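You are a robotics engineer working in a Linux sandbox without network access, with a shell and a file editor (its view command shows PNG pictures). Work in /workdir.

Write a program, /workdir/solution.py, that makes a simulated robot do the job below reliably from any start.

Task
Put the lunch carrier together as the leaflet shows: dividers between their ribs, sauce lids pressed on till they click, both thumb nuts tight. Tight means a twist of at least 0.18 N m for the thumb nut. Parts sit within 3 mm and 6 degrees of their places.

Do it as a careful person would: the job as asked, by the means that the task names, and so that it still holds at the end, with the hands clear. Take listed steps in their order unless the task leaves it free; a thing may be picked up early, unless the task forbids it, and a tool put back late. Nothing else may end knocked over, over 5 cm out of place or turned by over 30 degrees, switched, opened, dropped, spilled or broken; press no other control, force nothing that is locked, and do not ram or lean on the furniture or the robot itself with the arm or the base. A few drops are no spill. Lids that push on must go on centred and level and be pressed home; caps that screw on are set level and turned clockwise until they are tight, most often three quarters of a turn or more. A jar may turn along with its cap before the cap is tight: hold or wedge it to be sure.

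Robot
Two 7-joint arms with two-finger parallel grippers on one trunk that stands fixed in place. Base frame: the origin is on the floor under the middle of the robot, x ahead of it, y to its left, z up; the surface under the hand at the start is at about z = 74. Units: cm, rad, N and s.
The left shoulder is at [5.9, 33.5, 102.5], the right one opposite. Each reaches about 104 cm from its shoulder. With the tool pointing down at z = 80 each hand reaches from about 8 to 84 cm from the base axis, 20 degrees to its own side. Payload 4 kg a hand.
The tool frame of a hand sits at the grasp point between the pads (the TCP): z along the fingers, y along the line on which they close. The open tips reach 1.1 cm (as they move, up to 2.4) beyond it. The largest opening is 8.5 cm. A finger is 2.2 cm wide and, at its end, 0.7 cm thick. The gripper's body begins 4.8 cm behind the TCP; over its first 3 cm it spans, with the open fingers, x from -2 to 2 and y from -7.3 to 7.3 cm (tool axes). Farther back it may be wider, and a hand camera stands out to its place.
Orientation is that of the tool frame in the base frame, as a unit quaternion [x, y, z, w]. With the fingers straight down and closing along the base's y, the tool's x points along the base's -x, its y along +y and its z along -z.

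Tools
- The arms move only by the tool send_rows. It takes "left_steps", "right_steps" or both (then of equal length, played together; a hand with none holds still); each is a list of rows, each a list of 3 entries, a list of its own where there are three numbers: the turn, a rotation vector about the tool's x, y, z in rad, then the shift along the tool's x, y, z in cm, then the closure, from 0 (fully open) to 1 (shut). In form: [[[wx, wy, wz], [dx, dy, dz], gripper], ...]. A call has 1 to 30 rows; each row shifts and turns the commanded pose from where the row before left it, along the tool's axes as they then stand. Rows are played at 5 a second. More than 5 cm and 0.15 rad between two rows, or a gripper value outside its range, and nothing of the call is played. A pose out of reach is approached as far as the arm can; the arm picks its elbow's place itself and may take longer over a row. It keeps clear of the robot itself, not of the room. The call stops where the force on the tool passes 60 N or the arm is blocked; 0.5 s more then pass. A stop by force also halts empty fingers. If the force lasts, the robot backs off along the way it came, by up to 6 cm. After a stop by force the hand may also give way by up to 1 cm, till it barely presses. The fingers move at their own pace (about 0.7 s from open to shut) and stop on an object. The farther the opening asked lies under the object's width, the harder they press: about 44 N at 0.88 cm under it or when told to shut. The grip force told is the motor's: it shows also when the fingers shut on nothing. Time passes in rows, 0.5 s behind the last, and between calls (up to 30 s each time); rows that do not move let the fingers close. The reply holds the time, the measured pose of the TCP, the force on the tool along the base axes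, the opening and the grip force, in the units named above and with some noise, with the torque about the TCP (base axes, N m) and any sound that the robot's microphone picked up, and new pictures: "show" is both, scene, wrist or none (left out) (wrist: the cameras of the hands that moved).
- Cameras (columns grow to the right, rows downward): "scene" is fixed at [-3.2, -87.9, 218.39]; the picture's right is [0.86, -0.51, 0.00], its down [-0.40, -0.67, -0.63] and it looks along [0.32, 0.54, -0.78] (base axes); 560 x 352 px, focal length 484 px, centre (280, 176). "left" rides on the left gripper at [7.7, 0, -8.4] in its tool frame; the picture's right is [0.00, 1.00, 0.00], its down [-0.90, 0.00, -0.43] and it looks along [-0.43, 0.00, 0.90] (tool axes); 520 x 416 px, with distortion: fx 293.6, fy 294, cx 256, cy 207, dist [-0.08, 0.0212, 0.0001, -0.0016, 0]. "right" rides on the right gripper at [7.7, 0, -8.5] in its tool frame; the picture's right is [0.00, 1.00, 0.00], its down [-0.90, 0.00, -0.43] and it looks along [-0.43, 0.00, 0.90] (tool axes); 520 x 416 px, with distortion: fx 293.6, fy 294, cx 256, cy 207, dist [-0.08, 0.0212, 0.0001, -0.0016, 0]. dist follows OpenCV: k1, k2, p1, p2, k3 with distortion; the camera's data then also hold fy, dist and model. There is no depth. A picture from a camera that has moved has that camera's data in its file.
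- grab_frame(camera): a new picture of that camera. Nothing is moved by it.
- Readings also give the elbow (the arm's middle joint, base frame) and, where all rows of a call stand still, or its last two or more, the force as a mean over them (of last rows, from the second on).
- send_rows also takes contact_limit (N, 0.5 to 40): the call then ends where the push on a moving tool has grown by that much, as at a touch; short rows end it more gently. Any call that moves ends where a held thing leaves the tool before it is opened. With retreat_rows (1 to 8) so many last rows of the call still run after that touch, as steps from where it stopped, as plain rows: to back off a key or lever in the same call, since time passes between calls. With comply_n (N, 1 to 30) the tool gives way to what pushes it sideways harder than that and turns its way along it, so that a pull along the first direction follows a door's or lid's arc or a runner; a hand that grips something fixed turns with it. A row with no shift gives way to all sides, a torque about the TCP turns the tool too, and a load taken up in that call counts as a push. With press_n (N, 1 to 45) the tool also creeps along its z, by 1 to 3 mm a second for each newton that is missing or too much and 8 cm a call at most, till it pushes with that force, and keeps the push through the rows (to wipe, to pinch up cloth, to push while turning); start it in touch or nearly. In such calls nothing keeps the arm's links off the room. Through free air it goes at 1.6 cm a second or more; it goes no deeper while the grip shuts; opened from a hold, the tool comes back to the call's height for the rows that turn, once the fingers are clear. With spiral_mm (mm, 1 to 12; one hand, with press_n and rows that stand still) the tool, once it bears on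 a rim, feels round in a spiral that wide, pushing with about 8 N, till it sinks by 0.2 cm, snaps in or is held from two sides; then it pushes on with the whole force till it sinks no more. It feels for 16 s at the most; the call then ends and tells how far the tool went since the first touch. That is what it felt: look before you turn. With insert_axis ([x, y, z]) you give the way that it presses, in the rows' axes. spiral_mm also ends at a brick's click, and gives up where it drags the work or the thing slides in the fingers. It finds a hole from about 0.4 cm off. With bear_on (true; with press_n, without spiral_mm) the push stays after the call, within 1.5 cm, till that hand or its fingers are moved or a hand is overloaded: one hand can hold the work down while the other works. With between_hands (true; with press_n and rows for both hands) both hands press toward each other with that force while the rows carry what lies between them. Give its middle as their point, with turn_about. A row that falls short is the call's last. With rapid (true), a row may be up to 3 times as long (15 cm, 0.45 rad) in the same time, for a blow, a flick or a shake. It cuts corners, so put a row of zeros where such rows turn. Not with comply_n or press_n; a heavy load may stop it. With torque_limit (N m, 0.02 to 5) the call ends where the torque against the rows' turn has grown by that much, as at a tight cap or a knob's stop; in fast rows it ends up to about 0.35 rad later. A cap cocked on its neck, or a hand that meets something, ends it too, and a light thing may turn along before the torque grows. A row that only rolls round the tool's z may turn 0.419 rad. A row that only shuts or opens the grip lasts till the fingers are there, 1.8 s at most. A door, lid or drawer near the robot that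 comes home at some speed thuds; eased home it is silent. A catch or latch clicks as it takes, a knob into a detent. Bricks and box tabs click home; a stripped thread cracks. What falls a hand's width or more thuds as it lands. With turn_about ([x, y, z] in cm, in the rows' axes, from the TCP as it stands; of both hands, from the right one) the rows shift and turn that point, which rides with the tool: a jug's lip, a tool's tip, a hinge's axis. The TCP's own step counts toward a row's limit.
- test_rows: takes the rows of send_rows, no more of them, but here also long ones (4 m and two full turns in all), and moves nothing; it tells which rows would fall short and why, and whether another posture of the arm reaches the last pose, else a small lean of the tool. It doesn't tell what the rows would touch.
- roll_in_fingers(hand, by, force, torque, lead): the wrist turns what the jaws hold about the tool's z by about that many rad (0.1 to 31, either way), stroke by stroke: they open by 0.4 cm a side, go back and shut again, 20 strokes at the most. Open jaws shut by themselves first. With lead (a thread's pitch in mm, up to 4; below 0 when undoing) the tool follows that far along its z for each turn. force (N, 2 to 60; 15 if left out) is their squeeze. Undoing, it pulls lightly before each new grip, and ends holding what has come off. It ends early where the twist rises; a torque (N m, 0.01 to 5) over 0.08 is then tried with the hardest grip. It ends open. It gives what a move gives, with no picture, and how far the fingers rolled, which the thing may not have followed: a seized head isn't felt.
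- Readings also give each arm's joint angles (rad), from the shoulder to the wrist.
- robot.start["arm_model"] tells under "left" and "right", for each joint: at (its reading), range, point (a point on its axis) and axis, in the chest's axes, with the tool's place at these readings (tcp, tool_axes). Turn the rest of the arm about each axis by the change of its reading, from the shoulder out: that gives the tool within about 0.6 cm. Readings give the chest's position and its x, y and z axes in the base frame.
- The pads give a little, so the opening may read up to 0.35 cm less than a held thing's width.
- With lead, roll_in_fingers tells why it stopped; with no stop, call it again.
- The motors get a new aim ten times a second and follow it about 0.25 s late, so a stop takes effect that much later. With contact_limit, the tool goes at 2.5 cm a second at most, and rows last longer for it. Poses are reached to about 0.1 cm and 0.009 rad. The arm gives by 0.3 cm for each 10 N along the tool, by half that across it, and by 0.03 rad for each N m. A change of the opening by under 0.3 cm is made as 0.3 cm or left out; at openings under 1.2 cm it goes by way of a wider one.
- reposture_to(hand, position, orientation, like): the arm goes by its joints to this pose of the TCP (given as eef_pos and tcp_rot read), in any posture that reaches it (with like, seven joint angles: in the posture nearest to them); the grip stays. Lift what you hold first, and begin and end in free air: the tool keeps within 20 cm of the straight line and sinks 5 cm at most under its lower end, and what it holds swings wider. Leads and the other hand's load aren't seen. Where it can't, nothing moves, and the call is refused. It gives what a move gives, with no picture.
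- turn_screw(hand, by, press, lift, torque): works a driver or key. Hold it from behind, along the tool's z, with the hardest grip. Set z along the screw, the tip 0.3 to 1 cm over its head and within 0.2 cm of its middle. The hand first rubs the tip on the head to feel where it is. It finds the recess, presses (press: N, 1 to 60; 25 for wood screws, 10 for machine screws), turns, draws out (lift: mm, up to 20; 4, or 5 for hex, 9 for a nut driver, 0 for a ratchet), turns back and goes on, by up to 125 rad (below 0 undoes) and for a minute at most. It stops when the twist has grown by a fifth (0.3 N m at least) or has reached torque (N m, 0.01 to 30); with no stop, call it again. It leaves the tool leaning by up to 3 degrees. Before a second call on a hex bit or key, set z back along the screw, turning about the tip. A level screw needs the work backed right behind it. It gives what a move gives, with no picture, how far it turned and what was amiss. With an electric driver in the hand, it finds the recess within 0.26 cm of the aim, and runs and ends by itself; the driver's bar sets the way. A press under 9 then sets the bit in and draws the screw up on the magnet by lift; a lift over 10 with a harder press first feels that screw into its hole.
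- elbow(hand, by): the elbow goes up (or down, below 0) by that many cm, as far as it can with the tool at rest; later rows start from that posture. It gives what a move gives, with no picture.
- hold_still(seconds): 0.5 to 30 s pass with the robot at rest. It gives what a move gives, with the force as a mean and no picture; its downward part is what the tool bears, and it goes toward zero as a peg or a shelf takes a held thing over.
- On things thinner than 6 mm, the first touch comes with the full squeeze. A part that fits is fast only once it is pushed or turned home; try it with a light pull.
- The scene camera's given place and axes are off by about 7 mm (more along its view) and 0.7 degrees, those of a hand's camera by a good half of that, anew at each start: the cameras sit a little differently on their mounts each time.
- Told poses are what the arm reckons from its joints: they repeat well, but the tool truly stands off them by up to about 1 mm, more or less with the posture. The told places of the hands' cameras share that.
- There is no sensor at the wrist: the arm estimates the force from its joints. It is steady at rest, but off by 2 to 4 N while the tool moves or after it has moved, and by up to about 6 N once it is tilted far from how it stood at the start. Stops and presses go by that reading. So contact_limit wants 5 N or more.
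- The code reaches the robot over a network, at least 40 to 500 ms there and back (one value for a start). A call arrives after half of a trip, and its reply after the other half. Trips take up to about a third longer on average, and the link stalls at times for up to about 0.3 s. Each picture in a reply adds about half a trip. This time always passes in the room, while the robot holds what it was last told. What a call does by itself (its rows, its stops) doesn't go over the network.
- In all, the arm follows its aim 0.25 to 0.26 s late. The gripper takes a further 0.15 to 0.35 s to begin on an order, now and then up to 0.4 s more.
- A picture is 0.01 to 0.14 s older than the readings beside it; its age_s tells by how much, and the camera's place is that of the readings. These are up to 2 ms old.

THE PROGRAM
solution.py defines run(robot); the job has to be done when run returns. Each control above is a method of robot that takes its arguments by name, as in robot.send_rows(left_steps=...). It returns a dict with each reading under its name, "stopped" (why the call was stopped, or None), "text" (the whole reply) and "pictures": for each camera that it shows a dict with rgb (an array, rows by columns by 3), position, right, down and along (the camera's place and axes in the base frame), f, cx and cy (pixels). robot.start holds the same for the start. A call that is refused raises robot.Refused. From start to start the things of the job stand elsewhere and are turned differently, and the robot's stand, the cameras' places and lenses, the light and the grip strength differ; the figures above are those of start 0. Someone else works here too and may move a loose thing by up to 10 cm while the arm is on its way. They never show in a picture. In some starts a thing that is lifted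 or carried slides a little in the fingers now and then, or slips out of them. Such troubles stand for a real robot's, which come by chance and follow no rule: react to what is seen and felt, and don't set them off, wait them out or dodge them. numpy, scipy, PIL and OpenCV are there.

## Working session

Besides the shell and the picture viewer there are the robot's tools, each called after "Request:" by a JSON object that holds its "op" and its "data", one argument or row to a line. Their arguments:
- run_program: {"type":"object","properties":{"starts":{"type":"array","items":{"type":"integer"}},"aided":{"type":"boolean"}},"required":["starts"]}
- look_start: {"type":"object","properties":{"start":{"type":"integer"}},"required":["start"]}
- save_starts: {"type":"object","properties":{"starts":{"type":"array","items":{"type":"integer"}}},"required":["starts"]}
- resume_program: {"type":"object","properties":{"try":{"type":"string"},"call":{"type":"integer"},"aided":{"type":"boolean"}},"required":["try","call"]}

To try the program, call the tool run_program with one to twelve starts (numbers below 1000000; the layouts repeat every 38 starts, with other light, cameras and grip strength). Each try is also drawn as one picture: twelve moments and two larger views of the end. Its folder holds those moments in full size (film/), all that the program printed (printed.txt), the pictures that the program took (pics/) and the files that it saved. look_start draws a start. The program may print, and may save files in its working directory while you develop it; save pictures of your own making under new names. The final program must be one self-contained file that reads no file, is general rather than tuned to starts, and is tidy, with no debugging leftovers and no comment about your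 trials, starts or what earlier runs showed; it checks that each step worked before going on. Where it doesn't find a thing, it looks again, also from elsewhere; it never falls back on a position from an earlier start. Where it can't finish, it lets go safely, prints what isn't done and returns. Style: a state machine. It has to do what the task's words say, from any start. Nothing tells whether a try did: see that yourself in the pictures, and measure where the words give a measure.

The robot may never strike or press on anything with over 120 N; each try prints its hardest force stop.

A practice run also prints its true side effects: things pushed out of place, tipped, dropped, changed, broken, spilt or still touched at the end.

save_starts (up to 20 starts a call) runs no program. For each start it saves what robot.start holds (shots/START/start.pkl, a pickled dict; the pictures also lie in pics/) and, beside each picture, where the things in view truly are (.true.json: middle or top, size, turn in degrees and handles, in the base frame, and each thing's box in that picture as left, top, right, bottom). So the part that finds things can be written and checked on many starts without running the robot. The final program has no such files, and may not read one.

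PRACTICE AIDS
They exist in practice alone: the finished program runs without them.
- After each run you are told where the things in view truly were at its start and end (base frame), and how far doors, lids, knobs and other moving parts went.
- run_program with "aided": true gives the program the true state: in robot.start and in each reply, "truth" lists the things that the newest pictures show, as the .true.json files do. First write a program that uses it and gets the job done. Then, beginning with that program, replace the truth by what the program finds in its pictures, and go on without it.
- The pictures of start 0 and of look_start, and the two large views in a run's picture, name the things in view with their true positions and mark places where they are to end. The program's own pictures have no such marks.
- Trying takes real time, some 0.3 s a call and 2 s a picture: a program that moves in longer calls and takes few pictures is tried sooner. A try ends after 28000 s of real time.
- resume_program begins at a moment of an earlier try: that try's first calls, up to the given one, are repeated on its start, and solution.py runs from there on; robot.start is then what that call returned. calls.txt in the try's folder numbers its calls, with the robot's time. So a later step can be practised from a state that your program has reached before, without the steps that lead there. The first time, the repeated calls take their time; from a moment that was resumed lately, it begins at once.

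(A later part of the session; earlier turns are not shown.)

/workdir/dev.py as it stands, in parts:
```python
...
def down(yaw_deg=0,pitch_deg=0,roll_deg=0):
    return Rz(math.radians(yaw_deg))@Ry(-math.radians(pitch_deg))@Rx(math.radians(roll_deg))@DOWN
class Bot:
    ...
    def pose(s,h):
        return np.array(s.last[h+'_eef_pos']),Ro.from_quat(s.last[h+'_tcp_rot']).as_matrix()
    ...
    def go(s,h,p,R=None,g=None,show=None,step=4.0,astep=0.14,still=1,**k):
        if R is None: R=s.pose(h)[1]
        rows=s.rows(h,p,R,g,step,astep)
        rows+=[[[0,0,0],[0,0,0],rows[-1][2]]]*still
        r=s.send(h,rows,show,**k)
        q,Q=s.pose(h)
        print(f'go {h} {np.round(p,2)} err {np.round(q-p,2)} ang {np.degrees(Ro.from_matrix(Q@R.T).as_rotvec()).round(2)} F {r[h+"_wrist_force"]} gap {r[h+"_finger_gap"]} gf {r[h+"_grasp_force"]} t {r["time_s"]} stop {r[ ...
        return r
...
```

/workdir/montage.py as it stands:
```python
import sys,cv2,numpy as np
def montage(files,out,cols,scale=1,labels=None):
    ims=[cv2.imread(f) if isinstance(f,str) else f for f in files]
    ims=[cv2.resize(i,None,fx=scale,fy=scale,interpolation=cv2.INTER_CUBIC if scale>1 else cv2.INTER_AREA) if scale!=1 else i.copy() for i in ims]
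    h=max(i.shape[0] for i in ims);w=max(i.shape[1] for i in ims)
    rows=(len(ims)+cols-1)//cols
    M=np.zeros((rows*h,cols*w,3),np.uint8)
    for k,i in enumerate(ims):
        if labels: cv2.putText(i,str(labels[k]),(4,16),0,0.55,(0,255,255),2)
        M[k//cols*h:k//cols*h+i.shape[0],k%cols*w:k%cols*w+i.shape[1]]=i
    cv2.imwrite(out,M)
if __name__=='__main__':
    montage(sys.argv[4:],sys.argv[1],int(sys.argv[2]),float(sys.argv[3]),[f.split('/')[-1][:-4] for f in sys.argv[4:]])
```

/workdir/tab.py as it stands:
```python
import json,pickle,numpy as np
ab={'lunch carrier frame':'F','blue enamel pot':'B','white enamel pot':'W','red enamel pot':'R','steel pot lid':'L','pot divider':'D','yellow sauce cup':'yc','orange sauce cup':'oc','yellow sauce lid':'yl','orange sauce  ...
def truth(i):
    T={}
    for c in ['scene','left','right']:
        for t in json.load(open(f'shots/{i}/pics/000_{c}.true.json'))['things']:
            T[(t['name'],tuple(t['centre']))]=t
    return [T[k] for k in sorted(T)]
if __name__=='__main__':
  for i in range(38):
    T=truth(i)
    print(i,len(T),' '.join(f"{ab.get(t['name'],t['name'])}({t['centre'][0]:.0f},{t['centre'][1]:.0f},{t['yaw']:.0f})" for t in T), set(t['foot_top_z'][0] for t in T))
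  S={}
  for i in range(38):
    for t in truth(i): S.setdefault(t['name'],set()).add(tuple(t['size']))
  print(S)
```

```bash
cd /workdir
python3 -c "
import pickle,numpy as np,cv2
from scipy.spatial.transform import Rotation as Ro
from montage import *
np.set_printoptions(precision=3,suppress=True,linewidth=200)
for i in range(14):
    s=pickle.load(open(f'shots/{i}/start.pkl','rb'))
    o=''
    for h in ('left','right'):
        p=s['pictures'][h];R=Ro.from_quat(s[h+'_tcp_rot']).as_matrix()
        o+=f\"{R.T@(p['position']-s[h+'_eef_pos'])} {R.T@p['along']} {p['f']} {p['cx']} {p['cy']} {p['dist'][:2]} | \"
    print(i,o,s['left_eef_pos'],s['right_eef_pos'])
montage([f'shots/{i}/pics/000_{h}.png' for i in (2,3,4,6,8,11,19,26) for h in ('right','left')],'v/m.png',4,0.9,[i for i in (2,3,4,6,8,11,19,26) for h in 'ab'])
"
```

```text
0 [ 7.73   0.015 -8.37 ] [-0.43   0.001  0.903] 293.6 256.0 207.0 [-0.08   0.021] | [ 7.653  0.065 -8.405] [-0.429  0.002  0.903] 293.6 256.0 207.0 [-0.08   0.021] |  [51.75, 16.63, 103.18] [48.3, -24.94, 107.73]
1 [ 7.75  -0.035 -8.44 ] [-0.43   0.002  0.903] 293.6 256.0 207.0 [-0.08   0.021] | [ 7.7    0.067 -8.39 ] [-0.43   0.     0.903] 293.6 256.0 207.0 [-0.08   0.021] |  [39.98, 22.75, 109.56] [42.42, -17.7, 106.27]
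2 [ 7.667 -0.057 -8.435] [-0.431  0.001  0.902] 293.6 256.0 207.0 [-0.08   0.021] | [ 7.76  0.   -8.4 ] [-0.43  -0.     0.903] 293.6 256.0 207.0 [-0.08   0.021] |  [46.68, 27.87, 105.75] [43.77, -14.07, 106.92]
3 [ 7.613  0.02  -8.425] [-0.427 -0.001  0.904] 293.6 256.0 207.0 [-0.08   0.021] | [ 7.65 -0.08 -8.39] [-0.428 -0.001  0.904] 293.6 256.0 207.0 [-0.08   0.021] |  [48.89, 23.73, 101.58] [43.18, -15.75, 108.66]
4 [ 7.69 -0.04 -8.44] [-0.43   0.001  0.903] 293.6 256.0 207.0 [-0.08   0.021] | [ 7.74   0.015 -8.37 ] [-0.431  0.002  0.902] 293.6 256.0 207.0 [-0.08   0.021] |  [51.85, 16.25, 101.94] [47.77, -25.86, 106.46]
5 [ 7.67  0.08 -8.43] [-0.431 -0.001  0.902] 293.6 256.0 207.0 [-0.08   0.021] | [ 7.583  0.047 -8.385] [-0.431 -0.001  0.902] 293.6 256.0 207.0 [-0.08   0.021] |  [51.38, 17.66, 102.98] [41.87, -19.06, 109.94]
6 [ 7.62   0.015 -8.46 ] [-0.429 -0.     0.903] 293.6 256.0 207.0 [-0.08   0.021] | [ 7.64 -0.12 -8.36] [-0.429 -0.     0.903] 293.6 256.0 207.0 [-0.08   0.021] |  [40.64, 21.47, 110.25] [44.4, -11.9, 108.64]
7 [ 7.733  0.05  -8.435] [-0.43   0.001  0.903] 293.6 256.0 207.0 [-0.08   0.021] | [ 7.66   0.028 -8.39 ] [-0.431  0.002  0.902] 293.6 256.0 207.0 [-0.08   0.021] |  [50.07, 21.13, 102.94] [49.96, -21.45, 106.08]
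8 [ 7.68  0.   -8.44] [-0.432  0.001  0.902] 293.6 256.0 207.0 [-0.08   0.021] | [ 7.71  -0.065 -8.36 ] [-0.431  0.002  0.902] 293.6 256.0 207.0 [-0.08   0.021] |  [50.16, 20.89, 103.12] [48.61, -24.37, 102.51]
9 [ 7.623  0.05  -8.425] [-0.429 -0.001  0.903] 293.6 256.0 207.0 [-0.08   0.021] | [ 7.613 -0.095 -8.385] [-0.429 -0.001  0.903] 293.6 256.0 207.0 [-0.08   0.021] |  [43.53, 14.94, 106.42] [46.34, -28.31, 109.53]
10 [ 7.64 -0.05 -8.46] [-0.43  -0.001  0.903] 293.6 256.0 207.0 [-0.08   0.021] | [ 7.773 -0.026 -8.366] [-0.431 -0.     0.903] 293.6 256.0 207.0 [-0.08   0.021] |  [51.72, 16.59, 100.77] [41.24, -20.49, 109.84]
11 [ 7.65  0.03 -8.43] [-0.432  0.     0.902] 293.6 256.0 207.0 [-0.08   0.021] | [ 7.57 -0.05 -8.38] [-0.431  0.001  0.902] 293.6 256.0 207.0 [-0.08   0.021] |  [50.15, 20.99, 102.12] [42.99, -16.3, 110.21]
12 [ 7.7   0.05 -8.45] [-0.428 -0.001  0.904] 293.6 256.0 207.0 [-0.08   0.021] | [ 7.67   0.076 -8.4  ] [-0.429 -0.001  0.903] 293.6 256.0 207.0 [-0.08   0.021] |  [49.74, 21.91, 104.05] [48.6, -24.43, 107.04]
13 [ 7.64  0.   -8.42] [-0.43  -0.001  0.903] 293.6 256.0 207.0 [-0.08   0.021] | [ 7.643 -0.103 -8.336] [-0.43  -0.002  0.903] 293.6 256.0 207.0 [-0.08   0.021] |  [53.09, 11.72, 102.19] [40.52, -21.73, 108.92]
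```

View /workdir/v/m.png

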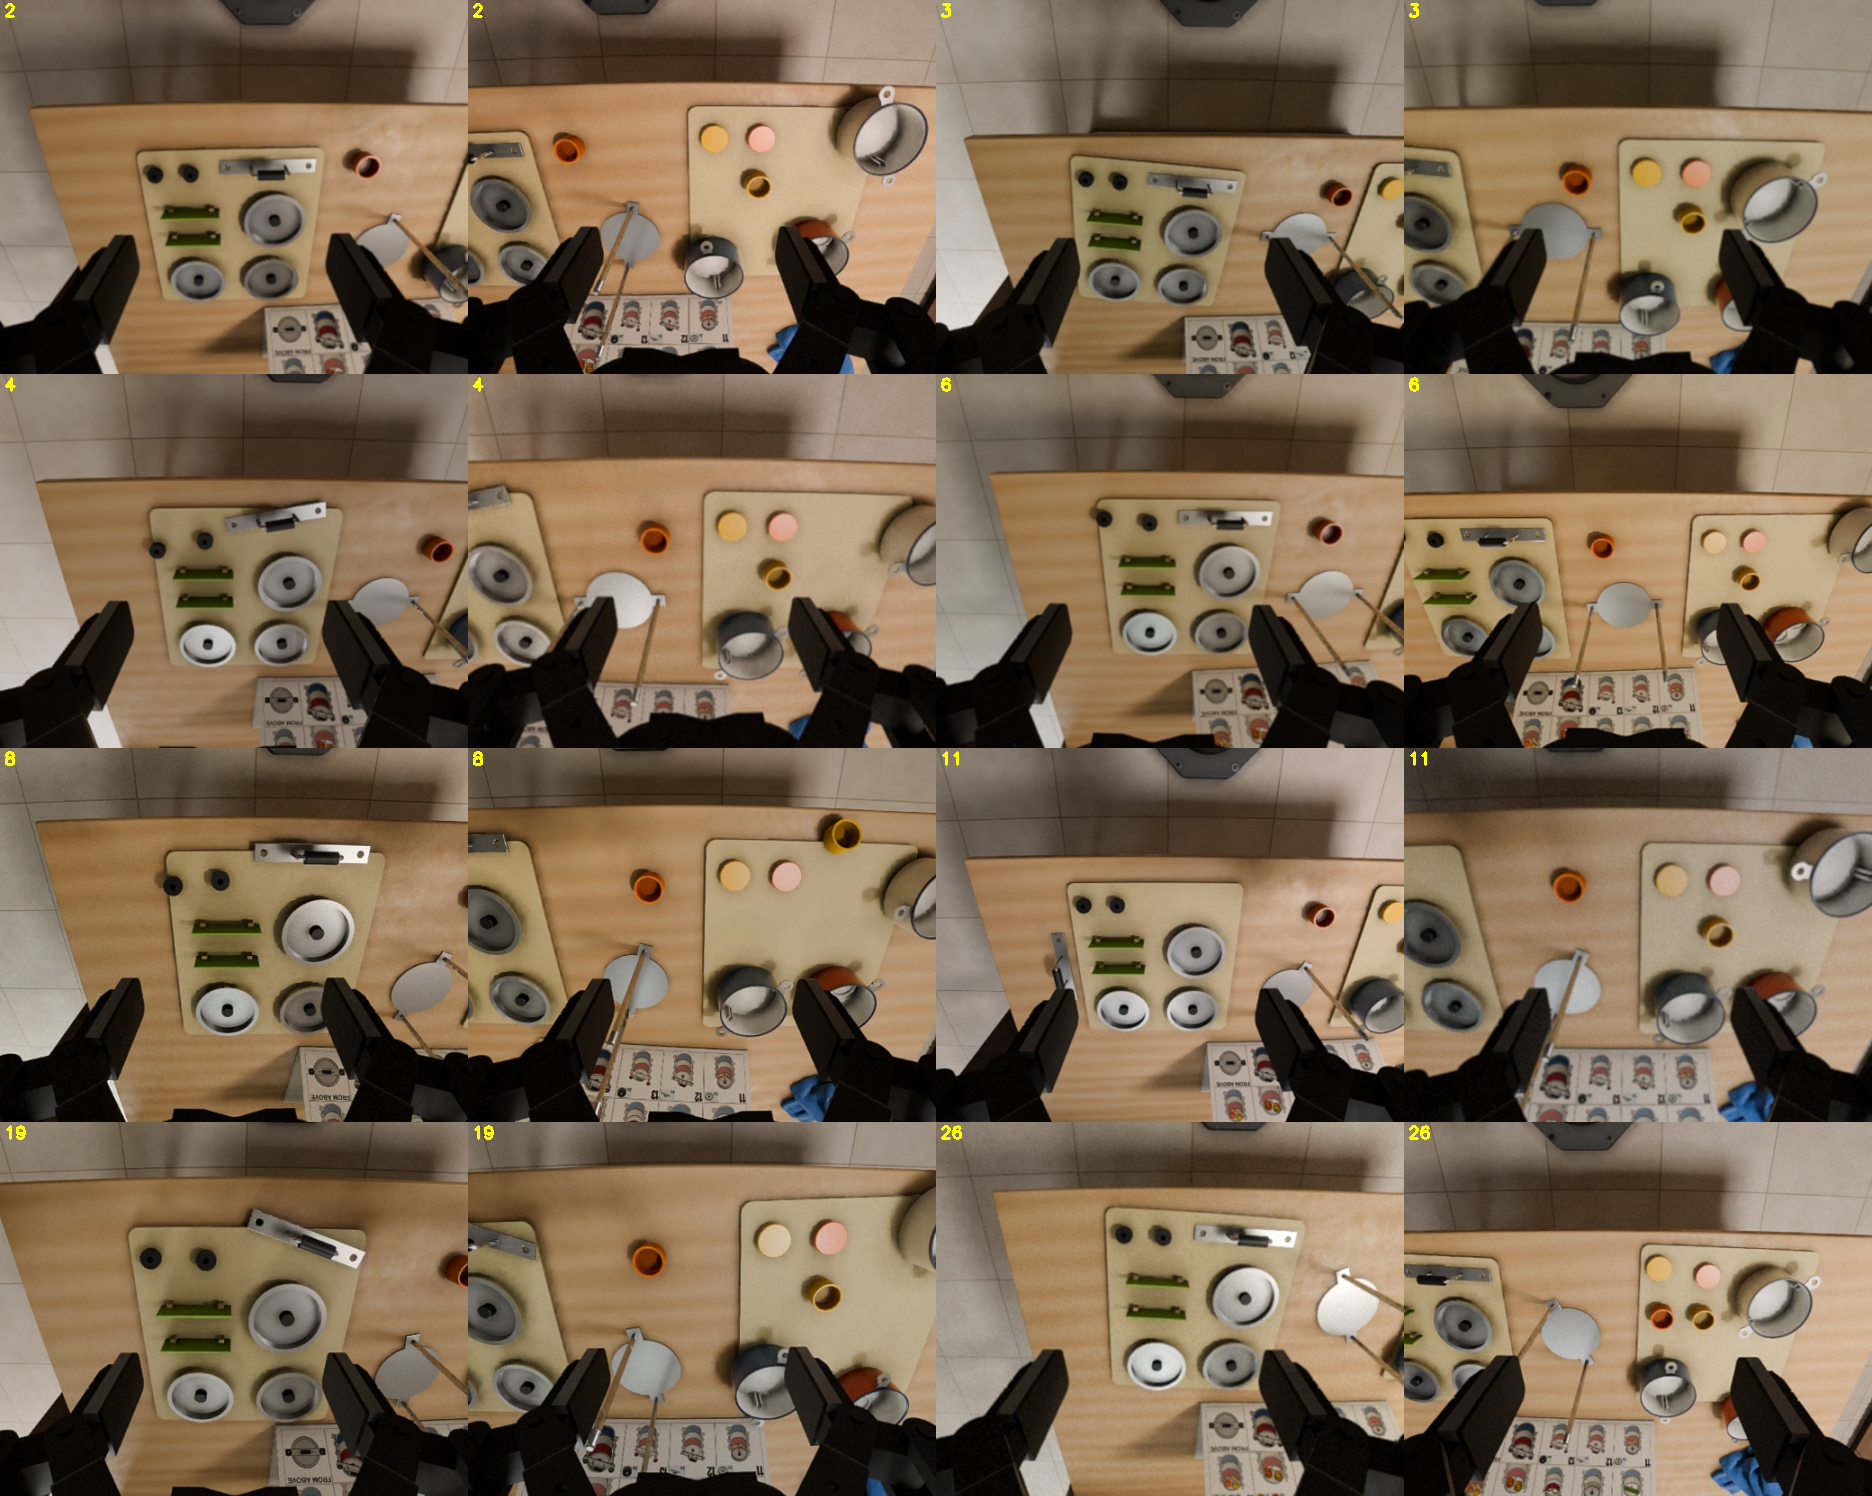

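```bash
cd /workdir; python3 -c "
from tab import *
for i in range(38):
    for t in truth(i):
        if t['tilt']!=0 or (t['foot_top_z'][0] not in (74.8,) and 'frame' not in t['name'] and not (t['name']=='orange sauce cup' and t['foot_top_z'][0]==74)): print(i,t['name'],t['centre'],t['yaw'],t['tilt'],t['foot_top_z'])
"
cat >> dev.py <<'E'
import pickle
SH={'left':np.array([5.9,33.5,102.5]),'right':np.array([5.9,-33.5,102.5])}
def reach(h,p,R): return np.linalg.norm(np.array(p)-31*R[:,2]-SH[h])
class Log:
    def __init__(s): s.v=[]
    def add(s,h,r,tag=''):
        p=r['pictures'][h]
        s.v.append(dict(p,hand=h,tcp=np.array(r[h+'_eef_pos']),quat=r[h+'_tcp_rot'],gap=r[h+'_finger_gap'],tag=tag,truth=r.get('truth'),q=r[h+'_joint angles']))
    def save(s,n='views.pkl'): pickle.dump(s.v,open(n,'wb'))
E
cat > solution.py <<'E'
import sys; sys.path.insert(0,'/workdir')
from dev import *
import os
def run(robot):
    print(os.getcwd())
    b=Bot(robot); L=Log()
    yaw={'left':0,'right':0}
    def view(h,t,d,y,pitch=0,tag='',safe=98,g=None):
        R=down(y,pitch); al=R@np.array([-0.43,0,0.903]); p=np.array(t)-al*d-R@np.array([7.7,0,-8.4])
        if reach(h,p,R)>73: print('skip',t,y,reach(h,p,R)); return
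        while abs(y-yaw[h])>150:
            yaw[h]+=100*np.sign(y-yaw[h]); b.go(h,(b.pose(h)[0]+p)/2,down(yaw[h]),still=0)
        yaw[h]=y
        L.add(h,b.go(h,p,R,g=g,show='wrist',still=3),tag)
    b.go('right',[45,-35,108])
    for y in (20,80,140,200,260,310): view('left',[56,31,76],27,y,0,'cal')
    for y in (240,160,100,20): view('left',[56,31,76],26,y,-22,'cal')
    for y,pt in ((20,-20),(120,-20),(210,-20),(300,-20),(210,10),(120,10),(30,10)): view('left',[49.2,47.1,77.5],21,y,pt,'white')
    b.go('left',[60,40,92],down(100)); yaw['left']=100
    for y,pt in ((100,0),(135,-20),(180,-24),(225,-20),(270,0)): view('left',[71,44.2,77],21.5,y,pt,'red')
    for y,pt in ((225,-20),(135,-20)): view('left',[71,29.5,77],21.5,y,pt,'blue')
    for y,pt in ((135,0),(100,30),(20,35)): view('left',[54.5,29.4,76],20,y,pt,'cups')
    b.go('left',[50,25,103],down(20))
    for y,pt,t,d in ((20,0,[61.8,9,86],27),(84,0,[61.8,9,88],22),(174,-10,[58,9,88],22),(264,0,[61.8,9,88],22),(264,0,[55.3,9.7,93],16),(100,20,[55.3,9.7,93],17)): view('left',t,d,y,pt,'frame')
    b.go('left',[45,35,105],down(100))
    for y in (-20,-80,-140,-200,-260,-310): view('right',[56,-21,76],27,y,0,'cal')
    for y in (-240,-160,-100,-20): view('right',[56,-21,76],26,y,-22,'cal')
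    for y,pt in ((-10,25),(-90,0),(-90,30),(-180,-15)): view('right',[48.6,-12.6,77],20,y,pt,'bar')
    for y,pt in ((-180,25),(-90,20)): view('right',[58.6,-13,76],20,y,pt,'lid')
    for y,pt in ((-90,-10),(-20,30)): view('right',[54,-25,76],18,y,pt,'nut')
    L.save()
E
```

```text
4 white enamel pot [57.6, 49.3, 77.3] -67.0 7 [73.6, 81.1]
6 white enamel pot [48.7, 63.4, 77.5] -68.0 8 [73.5, 81.4]
8 white enamel pot [52.9, 54.1, 77.3] 101.0 7 [73.6, 81.1]
8 yellow sauce cup [45.2, 39.7, 75.9] 8.0 22 [73.9, 78.0]
9 white enamel pot [51.0, 45.2, 77.4] -89.0 7 [73.7, 81.1]
11 handle bar [63.5, -36.4, 76.4] 2.0 0 [74.0, 78.8]
15 handle bar [56.9, -37.3, 76.4] -167.0 0 [74.0, 78.8]
18 orange sauce cup [50.9, 20.1, 75.7] 82.0 15 [73.9, 77.6]
20 handle bar [62.0, -35.5, 76.4] -2.0 0 [74.0, 78.8]
22 white enamel pot [51.8, 48.6, 77.3] -75.0 7 [73.6, 81.1]
26 red enamel pot [78.9, 44.2, 77.4] -15.0 7 [73.6, 81.3]
34 handle bar [67.9, -37.3, 76.4] 6.0 0 [74.0, 78.8]
34 white enamel pot [55.8, 53.0, 77.5] -142.0 8 [73.5, 81.5]
```

Request:
{"op": "run_program", "data": {
  "starts": [0]
}}

```text
start 0: the program ran to its end; ended at 174 s after 55 calls; force stops 0; side effects: none; picture: runs/007_start0/film.png
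truly, at the start (base frame, cm): lunch carrier frame middle [61.8, 9.0, 83.8], turned -6.0 degrees; blue enamel pot middle [71.0, 29.5, 77.5], turned -45.0 degrees; steel pot lid middle [72.4, -11.1, 75.6], turned -90.0 degrees; pot divider middle [61.9, -25.6, 76.5], turned -90.0 degrees; white enamel pot middle [49.2, 47.1, 77.5], turned 120.0 degrees; steel pot lid middle [72.4, -25.6, 75.6], turned -90.0 degrees; pot divider middle [56.4, -25.6, 76.5], turned -90.0 degrees; red enamel pot middle [71.0, 44.2, 77.5], turned -45.0 degrees; steel pot lid middle [58.6, -11.1, 75.6], turned -90.0 degrees; yellow sauce cup middle [58.2, 33.0, 76.1], turned -90.0 degrees; orange sauce cup middle [58.2, 25.8, 76.1], turned -90.0 degrees; handle bar middle [48.6, -12.6, 77.2], turned -90.0 degrees; yellow sauce lid middle [50.7, 25.8, 75.4], turned 180.0 degrees; thumb nut middle [51.3, -24.1, 75.6], turned 72.0 degrees; orange sauce lid middle [50.7, 33.0, 75.4], turned 180.0 degrees; thumb nut middle [49.4, -30.9, 75.6], turned -180.0 degrees
truly, at the end (base frame, cm): lunch carrier frame middle [61.6, 8.8, 83.8], turned -4.0 degrees; blue enamel pot middle [71.0, 29.5, 77.5], turned -45.0 degrees; steel pot lid middle [72.4, -11.1, 75.6], turned -90.0 degrees; pot divider middle [61.9, -25.6, 76.5], turned -90.0 degrees; white enamel pot middle [49.2, 47.1, 77.5], turned 120.0 degrees; steel pot lid middle [72.4, -25.6, 75.6], turned -90.0 degrees; pot divider middle [56.4, -25.6, 76.5], turned -90.0 degrees; red enamel pot middle [71.0, 44.2, 77.5], turned -45.0 degrees; steel pot lid middle [58.6, -11.1, 75.6], turned -90.0 degrees; yellow sauce cup middle [58.2, 33.0, 76.1], turned -90.0 degrees; orange sauce cup middle [58.2, 25.8, 76.1], turned -90.0 degrees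; handle bar middle [48.6, -12.6, 77.2], turned -90.0 degrees; yellow sauce lid middle [50.7, 25.8, 75.4], turned 180.0 degrees; thumb nut middle [51.3, -24.1, 75.6], turned 72.0 degrees; orange sauce lid middle [50.7, 33.0, 75.4], turned 180.0 degrees; thumb nut middle [49.4, -30.9, 75.6], turned -180.0 degrees
0.01] ang [-0.22  0.05 -0.1 ] F [-0.8, -0.4, -1.3] gap 8.51 gf 0.1 t 115.7 stop None
go left [ 45  35 105] err [0.   0.04 0.01] ang [ 0.09 -0.07  0.14] F [0.0, -1.1, 0.4] gap 8.51 gf 0.1 t 118.5 stop None
go right [ 52.33 -19.66  91.98] err [-0.01 -0.02 -0.06] ang [-0.23  0.04 -0.15] F [-1.3, 1.3, 0.2] gap 8.51 gf 0.1 t 121.1 stop None
go right [ 55.32 -17.15  91.98] err [-0.01 -0.    0.07] ang [0.13 0.34 0.14] F [-1.6, 0.6, 0.1] gap 8.51 gf 0.0 t 124.2 stop None
go right [ 59.   -18.49  91.98] err [-0.04 -0.   -0.  ] ang [-0.06 -0.51  0.13] F [0.4, 2.4, 1.9] gap 8.51 gf 0.0 t 127.3 stop None
go right [ 59.67 -22.34  91.98] err [ 0.03  0.02 -0.04] ang [ 0.17  0.32 -0.15] F [-1.1, -0.1, 0.4] gap 8.51 gf 0.1 t 130.4 stop None
go right [ 56.68 -24.85  91.98] err [-0.03 -0.07 -0.01] ang [ 0.19 -0.31  0.14] F [-1.5, 2.5, 0.4] gap 8.51 gf 0.0 t 133.5 stop None
go right [ 53.49 -24.    91.98] err [-0.03  0.04  0.03] ang [0.   0.   0.31] F [-2.1, 2.8, -0.1] gap 8.51 gf 0.0 t 136.3 stop None
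go right [ 54.79 -18.9   91.28] err [ 0.08 -0.02 -0.  ] ang [-0.32  0.16 -0.4 ] F [-2.2, 1.3, 1.6] gap 8.51 gf 0.1 t 139.9 stop None
go right [ 53.72 -21.83  91.28] err [-0.01 -0.02  0.01] ang [ 0.24 -0.08 -0.02] F [0.0, -0.7, -0.4] gap 8.51 gf 0.0 t 143.6 stop None
go right [ 55.58 -23.38  91.28] err [ 0.03  0.01 -0.02] ang [ 0.03  0.23 -0.12] F [1.2, 0.6, 1.4] gap 8.51 gf 0.0 t 146.7 stop None
go right [ 58.28 -21.83  91.28] err [-0.06  0.06 -0.01] ang [-0.17 -0.31  0.07] F [-1.3, 2.1, -0.6] gap 8.51 gf 0.1 t 150.2 stop None
go right [ 43.78 -11.75  85.37] err [-0.01 -0.03  0.03] ang [-0.04 -0.03  0.12] F [0.2, -1.1, 1.3] gap 8.51 gf 0.1 t 153.3 stop None
go right [ 48.6  -11.7   86.66] err [ 0.02 -0.01  0.  ] ang [ 0.08  0.24 -0.  ] F [-1.0, 1.1, 1.3] gap 8.51 gf 0.1 t 156.9 stop None
go right [48.6  -6.99 84.92] err [-0.02  0.04 -0.03] ang [ 0.1  -0.14 -0.21] F [-1.6, 1.2, 3.4] gap 8.51 gf 0.1 t 159.3 stop None
go right [ 46.97 -12.6   86.56] err [-0.01 -0.04  0.04] ang [-0.03  0.07  0.23] F [1.0, -0.1, 0.2] gap 8.51 gf 0.0 t 163.4 stop None
skip [58.6, -13, 76] -180 74.28357356181517
go right [58.6  -8.85 84.77] err [-0.02 -0.03  0.03] ang [ 0.05  0.07 -0.09] F [-1.7, -0.8, 1.6] gap 8.51 gf 0.1 t 167.3 stop None
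go right [ 54.   -26.32  83.74] err [ 0.1  -0.01  0.02] ang [ 0.06 -0.36  0.38] F [-0.5, 0.8, -0.7] gap 8.51 gf 0.1 t 169.8 stop None
go right [ 50.28 -23.65  82.78] err [0.08 0.02 0.04] ang [-0.12  0.14  0.06] F [-0.8, -1.5, 1.6] gap 8.51 gf 0.1 t 173.2 stop None
```

```bash
cd /workdir; d=$(ls -d runs/*|tail -1); ls $d; head -1 $d/printed.txt;  grep -v "stop None" $d/printed.txt | cut -c1-250
```

```text
calls.txt
film
film.png
pics
printed.txt
solution.py
views.pkl
/workdir/runs/007_start0
/workdir/runs/007_start0
skip [58.6, -13, 76] -180 74.28357356181517
```

```bash
cd /workdir; cp runs/007_start0/views.pkl d0.pkl; python3 -c "
import pickle
from montage import *
V=pickle.load(open('d0.pkl','rb'))
print([(i,v['tag']) for i,v in enumerate(V)])
ids=[10,13,16,18,21,25,26,28,31,32]
montage([V[i]['rgb'][:,:,::-1] for i in ids[:9]],'v/m.png',3,1.25,ids)
ids=[32]+list(range(43,50))
montage([V[i]['rgb'][:,:,::-1] for i in ids],'v/m2.png',3,1.25,ids)
"
```

```text
[(0, 'cal'), (1, 'cal'), (2, 'cal'), (3, 'cal'), (4, 'cal'), (5, 'cal'), (6, 'cal'), (7, 'cal'), (8, 'cal'), (9, 'cal'), (10, 'white'), (11, 'white'), (12, 'white'), (13, 'white'), (14, 'white'), (15, 'white'), (16, 'white'), (17, 'red'), (18, 'red'), (19, 'red'), (20, 'red'), (21, 'red'), (22, 'blue'), (23, 'blue'), (24, 'cups'), (25, 'cups'), (26, 'cups'), (27, 'frame'), (28, 'frame'), (29, 'frame'), (30, 'frame'), (31, 'frame'), (32, 'frame'), (33, 'cal'), (34, 'cal'), (35, 'cal'), (36, 'cal'), (37, 'cal'), (38, 'cal'), (39, 'cal'), (40, 'cal'), (41, 'cal'), (42, 'cal'), (43, 'bar'), (44, 'bar'), (45, 'bar'), (46, 'bar'), (47, 'lid'), (48, 'nut'), (49, 'nut')]
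```

View /workdir/v/m.png

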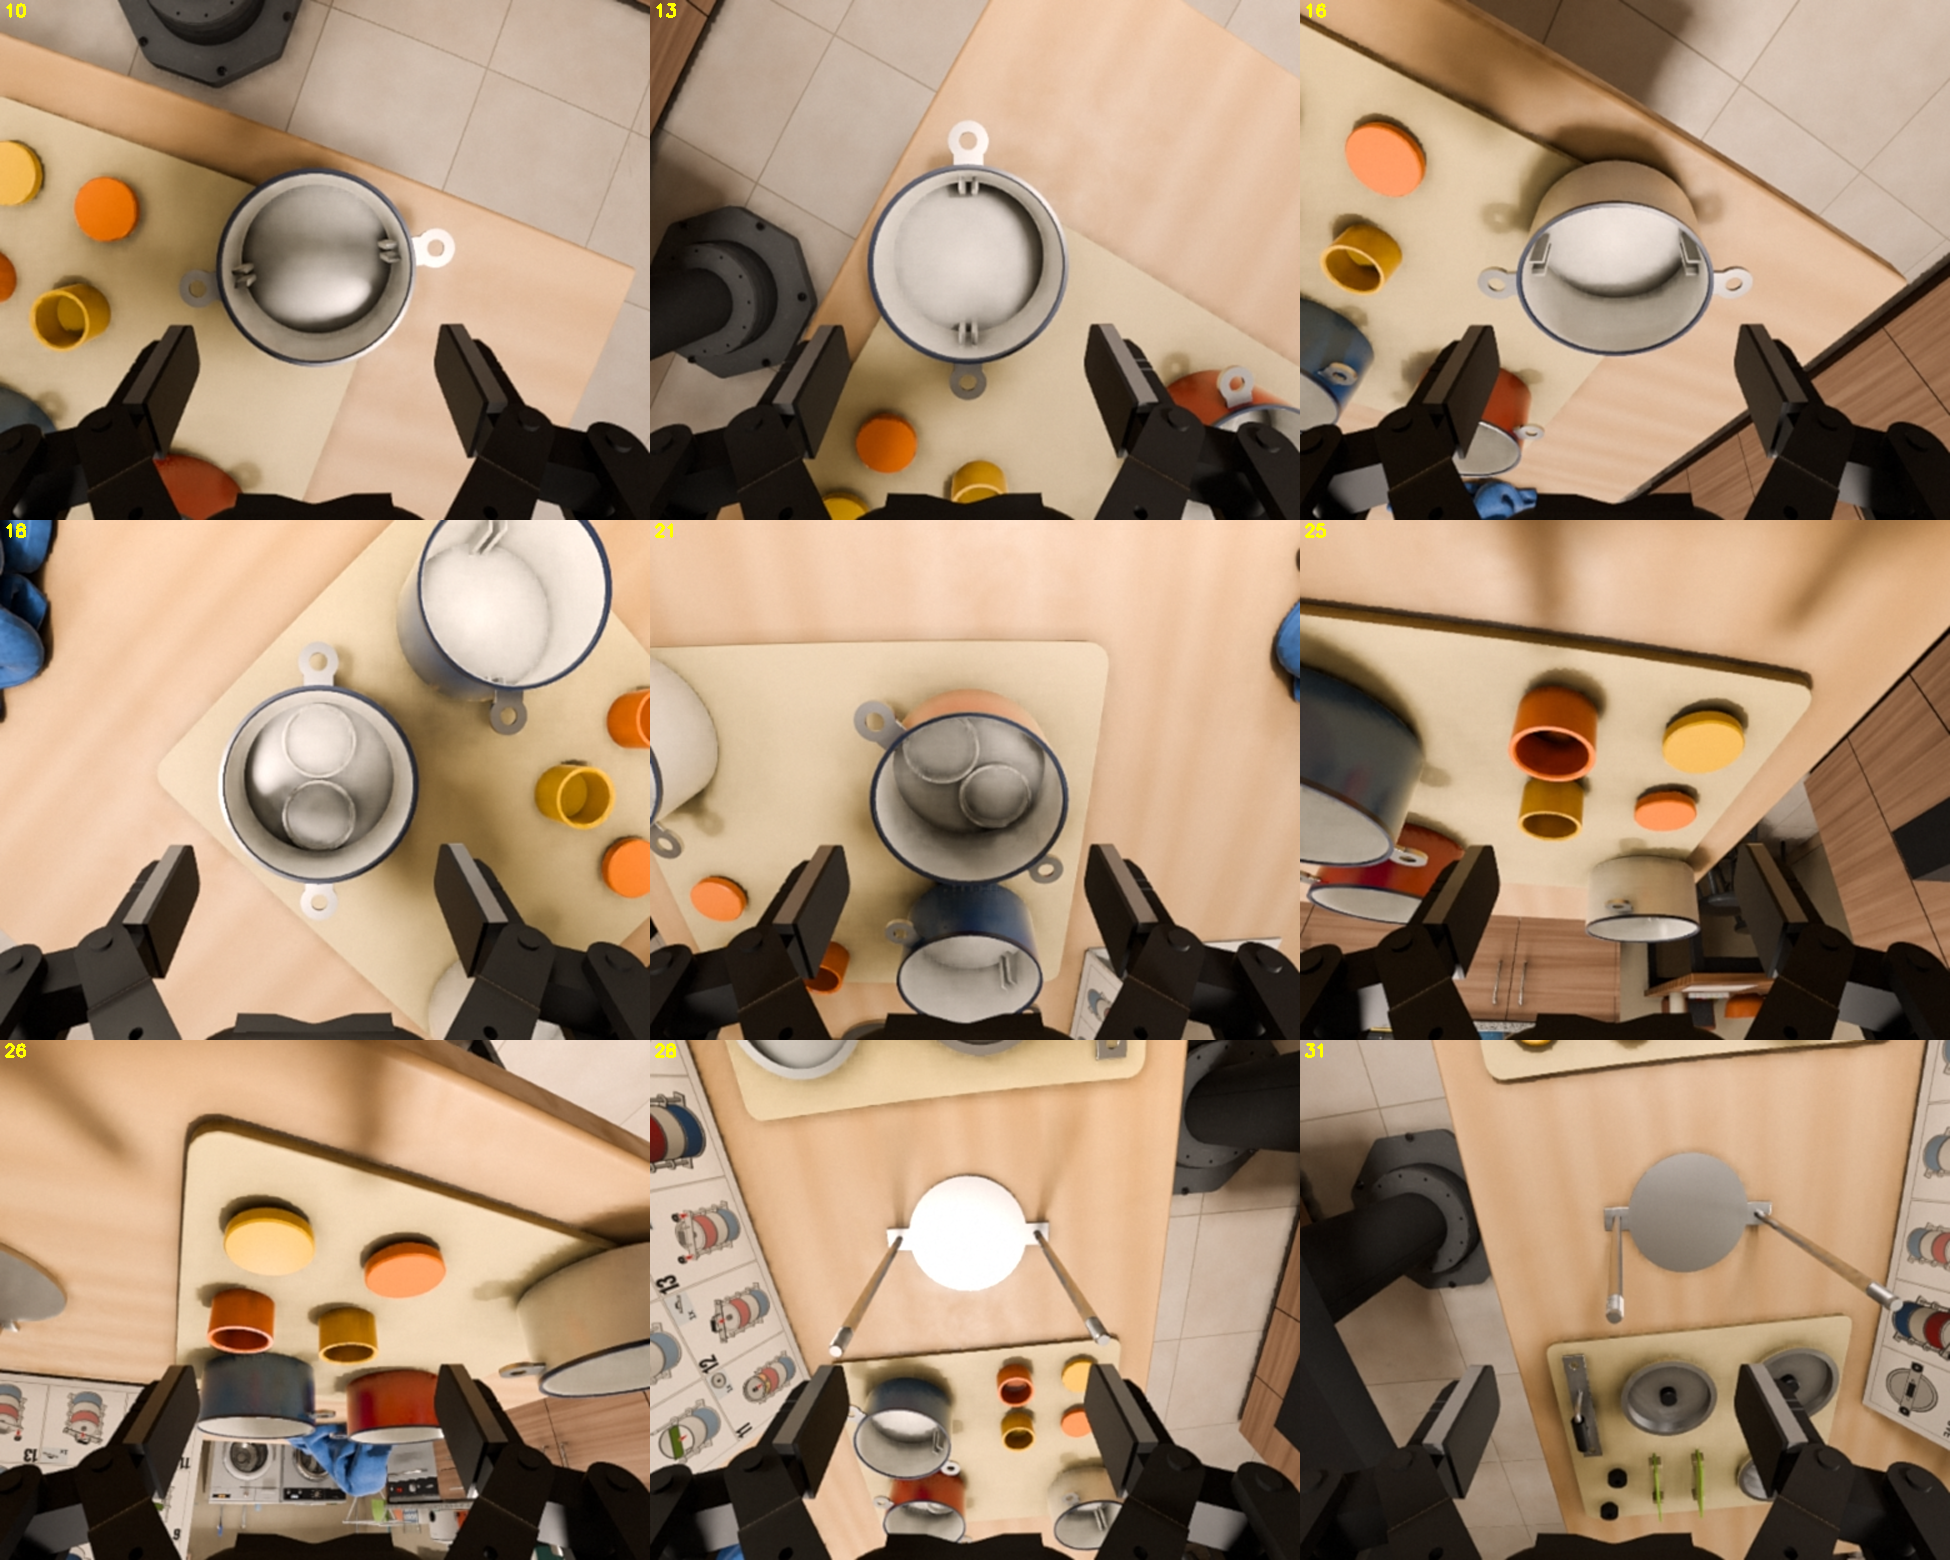

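View /workdir/v/m2.png

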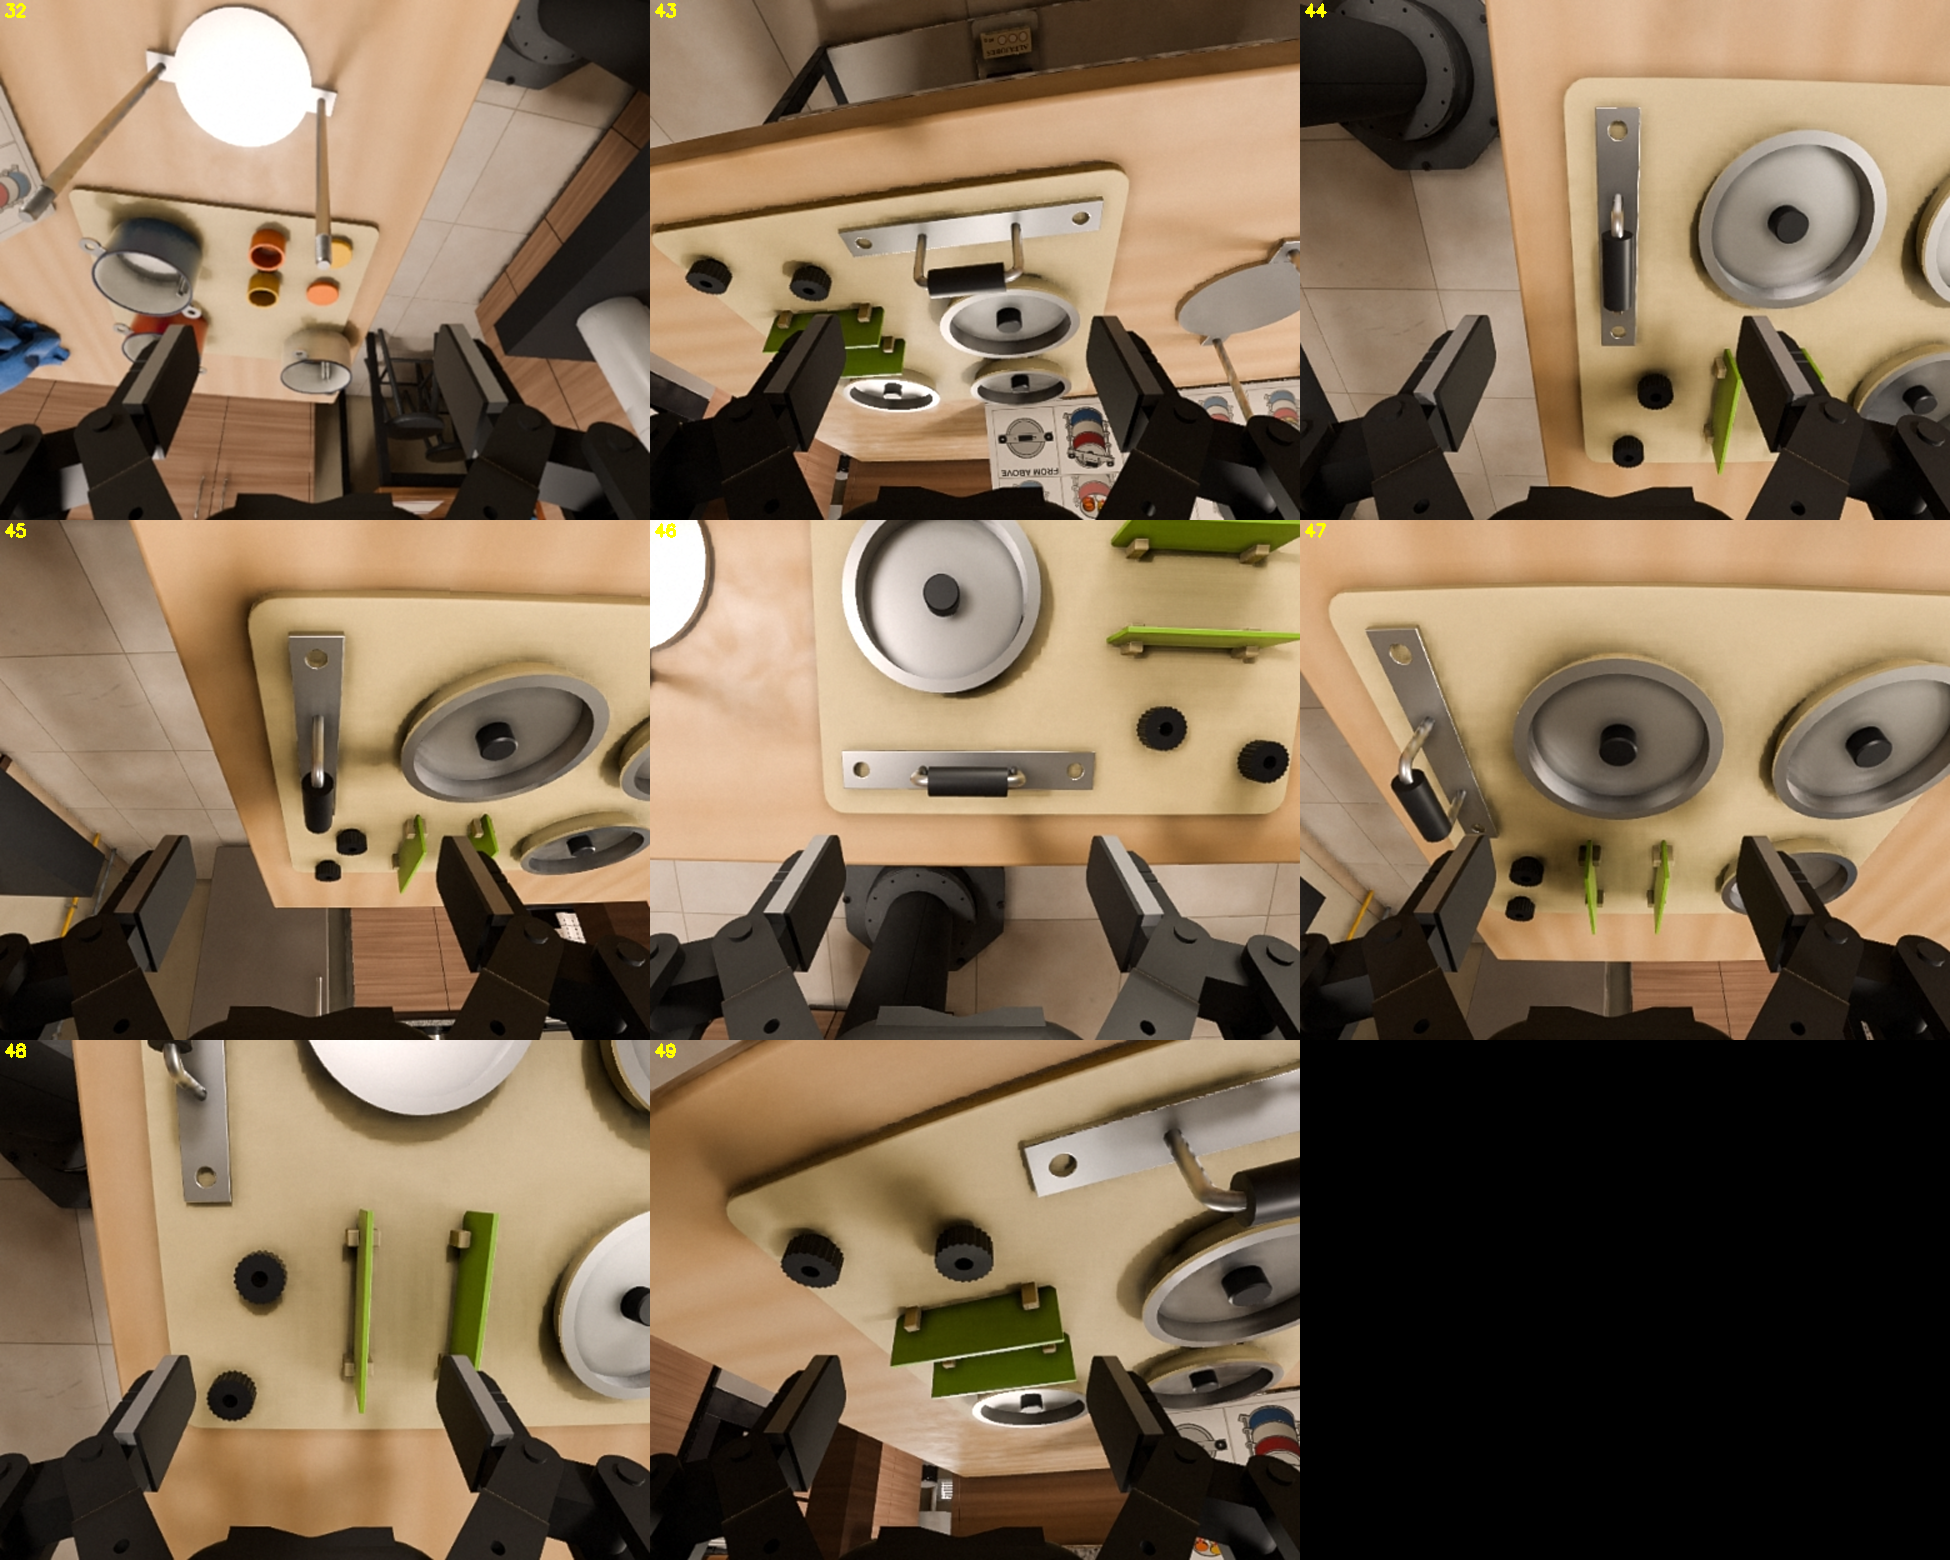

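```bash
cd /workdir
cat > rect.py <<'E'
import pickle,numpy as np,cv2
from scipy.spatial.transform import Rotation as Ro
def proj(v,P):
    C=np.stack([v['right'],v['down'],v['along']]); q=(P-v['position'])@C.T
    x,y=q[...,0]/q[...,2],q[...,1]/q[...,2]; k1,k2,p1,p2,k3=v['dist']; r=x*x+y*y; s=1+k1*r+k2*r*r
    return np.stack([v['f']*(x*s+2*p1*x*y+p2*(r+2*x*x))+v['cx'],v['fy']*(y*s+p1*(r+2*y*y)+2*p2*x*y)+v['cy']],-1)
def rect(v,o,a,b,ha,hb,ppc=40):
    A,B=np.meshgrid(np.arange(-ha*ppc,ha*ppc+1)/ppc,np.arange(-hb*ppc,hb*ppc+1)/ppc)
    P=np.array(o)+A[...,None]*np.array(a)+B[...,None]*np.array(b)
    u=proj(v,P).astype(np.float32)
    im=cv2.remap(v['rgb'][:,:,::-1],u[...,0],u[...,1],cv2.INTER_CUBIC)
    for i in range(-int(ha),int(ha)+1):
        for j in range(-int(hb),int(hb)+1):
            cv2.circle(im,(int((i+ha)*ppc),int((j+hb)*ppc)),3 if i==j==0 else 1,(0,0,255),-1)
    return im
E
python3 -c "
import pickle,numpy as np
from scipy.spatial.transform import Rotation as Ro
np.set_printoptions(precision=3,suppress=True,linewidth=200)
V=pickle.load(open('d0.pkl','rb'))
for v in V[::4]:
    R=Ro.from_quat(v['quat']).as_matrix(); print(v['hand'],R.T@(v['position']-v['tcp']),R.T@v['along'],R.T@v['right'],v['quat'],v['q'])
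from rect import *
from montage import *
a=np.radians(120);e=[np.cos(a),np.sin(a),0];n=[-np.sin(a),np.cos(a),0];dz=[0,0,-1]
b=np.radians(-45);e2=[np.cos(b),np.sin(b),0];n2=[-np.sin(b),np.cos(b),0]
ims=[rect(V[13],[49.2,47.1,79],e,n,8.5,4,50),rect(V[16],[49.2,47.1,77.8],e,dz,8.5,4,50),rect(V[18],[71,44.2,75.3],e2,n2,8.5,4,50),rect(V[43],[48.6,-12.6,76.8],[0,1,0],dz,8.5,4,50),rect(V[46],[48.6,-12.6,75],[0,1,0],[1,0,0],8.5,4,50),rect(V[47],[58.6,-11.1,76.4],[0,1,0],[1,0,0],8.5,4,50)]
montage(ims,'v/m.png',2)
"
```

```text
left [ 7.69   0.054 -8.423] [-0.43   0.002  0.903] [ 0.001  1.    -0.001] [-0.174, 0.985, 0.001, 0.0] [-0.38, 0.602, -0.714, 1.62, 0.435, 1.086, 2.337]
left [ 7.695 -0.086 -8.442] [-0.428  0.001  0.904] [0.003 1.    0.001] [0.766, 0.643, -0.001, 0.002] [0.19, 0.59, 0.374, 1.496, -0.234, 1.1, -1.166]
left [ 7.613  0.056 -8.428] [-0.431  0.001  0.902] [ 0.     1.    -0.001] [0.752, -0.63, 0.149, 0.122] [-0.808, 0.813, -1.007, 1.571, 0.333, 1.002, 1.229]
left [ 7.64  -0.047 -8.413] [-0.43   0.     0.903] [0.003 1.    0.001] [0.951, 0.255, 0.17, -0.046] [-0.166, 0.337, 0.089, 2.164, 0.223, 0.307, -0.483]
left [ 7.699  0.051 -8.416] [-0.431  0.002  0.902] [ 0.002  1.    -0.001] [-0.257, 0.962, 0.026, 0.085] [-0.805, 0.504, -0.74, 1.997, 0.658, 0.693, 2.276]
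left [ 7.654 -0.064 -8.41 ] [-0.429 -0.001  0.903] [0.    1.    0.002] [0.911, 0.376, 0.159, -0.067] [0.188, 0.778, 0.419, 1.36, -0.093, 0.78, -0.646]
left [ 7.615 -0.007 -8.406] [-0.431 -0.001  0.902] [0.001 1.    0.001] [0.924, -0.382, -0.001, -0.002] [-0.058, 0.648, -0.229, 1.613, 0.182, 0.901, 0.545]
left [ 7.688  0.027 -8.378] [-0.432  0.001  0.902] [0.002 1.    0.   ] [-0.67, 0.742, 0.003, -0.002] [0.316, 0.817, -0.312, 0.815, 0.225, 1.541, 1.129]
left [ 7.635  0.    -8.379] [-0.431  0.002  0.902] [ 0.002  1.    -0.002] [0.754, -0.634, -0.132, -0.11] [0.539, 0.846, -0.178, 0.787, 0.365, 1.775, 0.749]
right [ 7.671 -0.093 -8.378] [-0.431 -0.001  0.902] [0.002 1.    0.002] [0.985, -0.175, -0.003, -0.001] [0.133, 0.674, -0.105, 1.312, 0.066, 1.162, -0.593]
right [ 7.699 -0.018 -8.375] [-0.43  -0.001  0.903] [0.001 1.    0.002] [0.967, 0.17, 0.189, -0.035] [-0.133, 0.4, -0.421, 1.969, 0.265, 0.431, -0.099]
right [ 7.742  0.074 -8.389] [-0.428 -0.     0.904] [0.    1.    0.001] [0.707, 0.707, -0.001, -0.002] [0.052, 0.693, -0.654, 1.648, 0.485, 0.972, 0.695]
right [ 7.719  0.08  -8.36 ] [-0.43  -0.     0.903] [-0.  1.  0.] [0.702, 0.707, 0.064, -0.06] [-0.44, 0.798, -0.771, 1.672, 0.469, 0.859, 1.114]
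```

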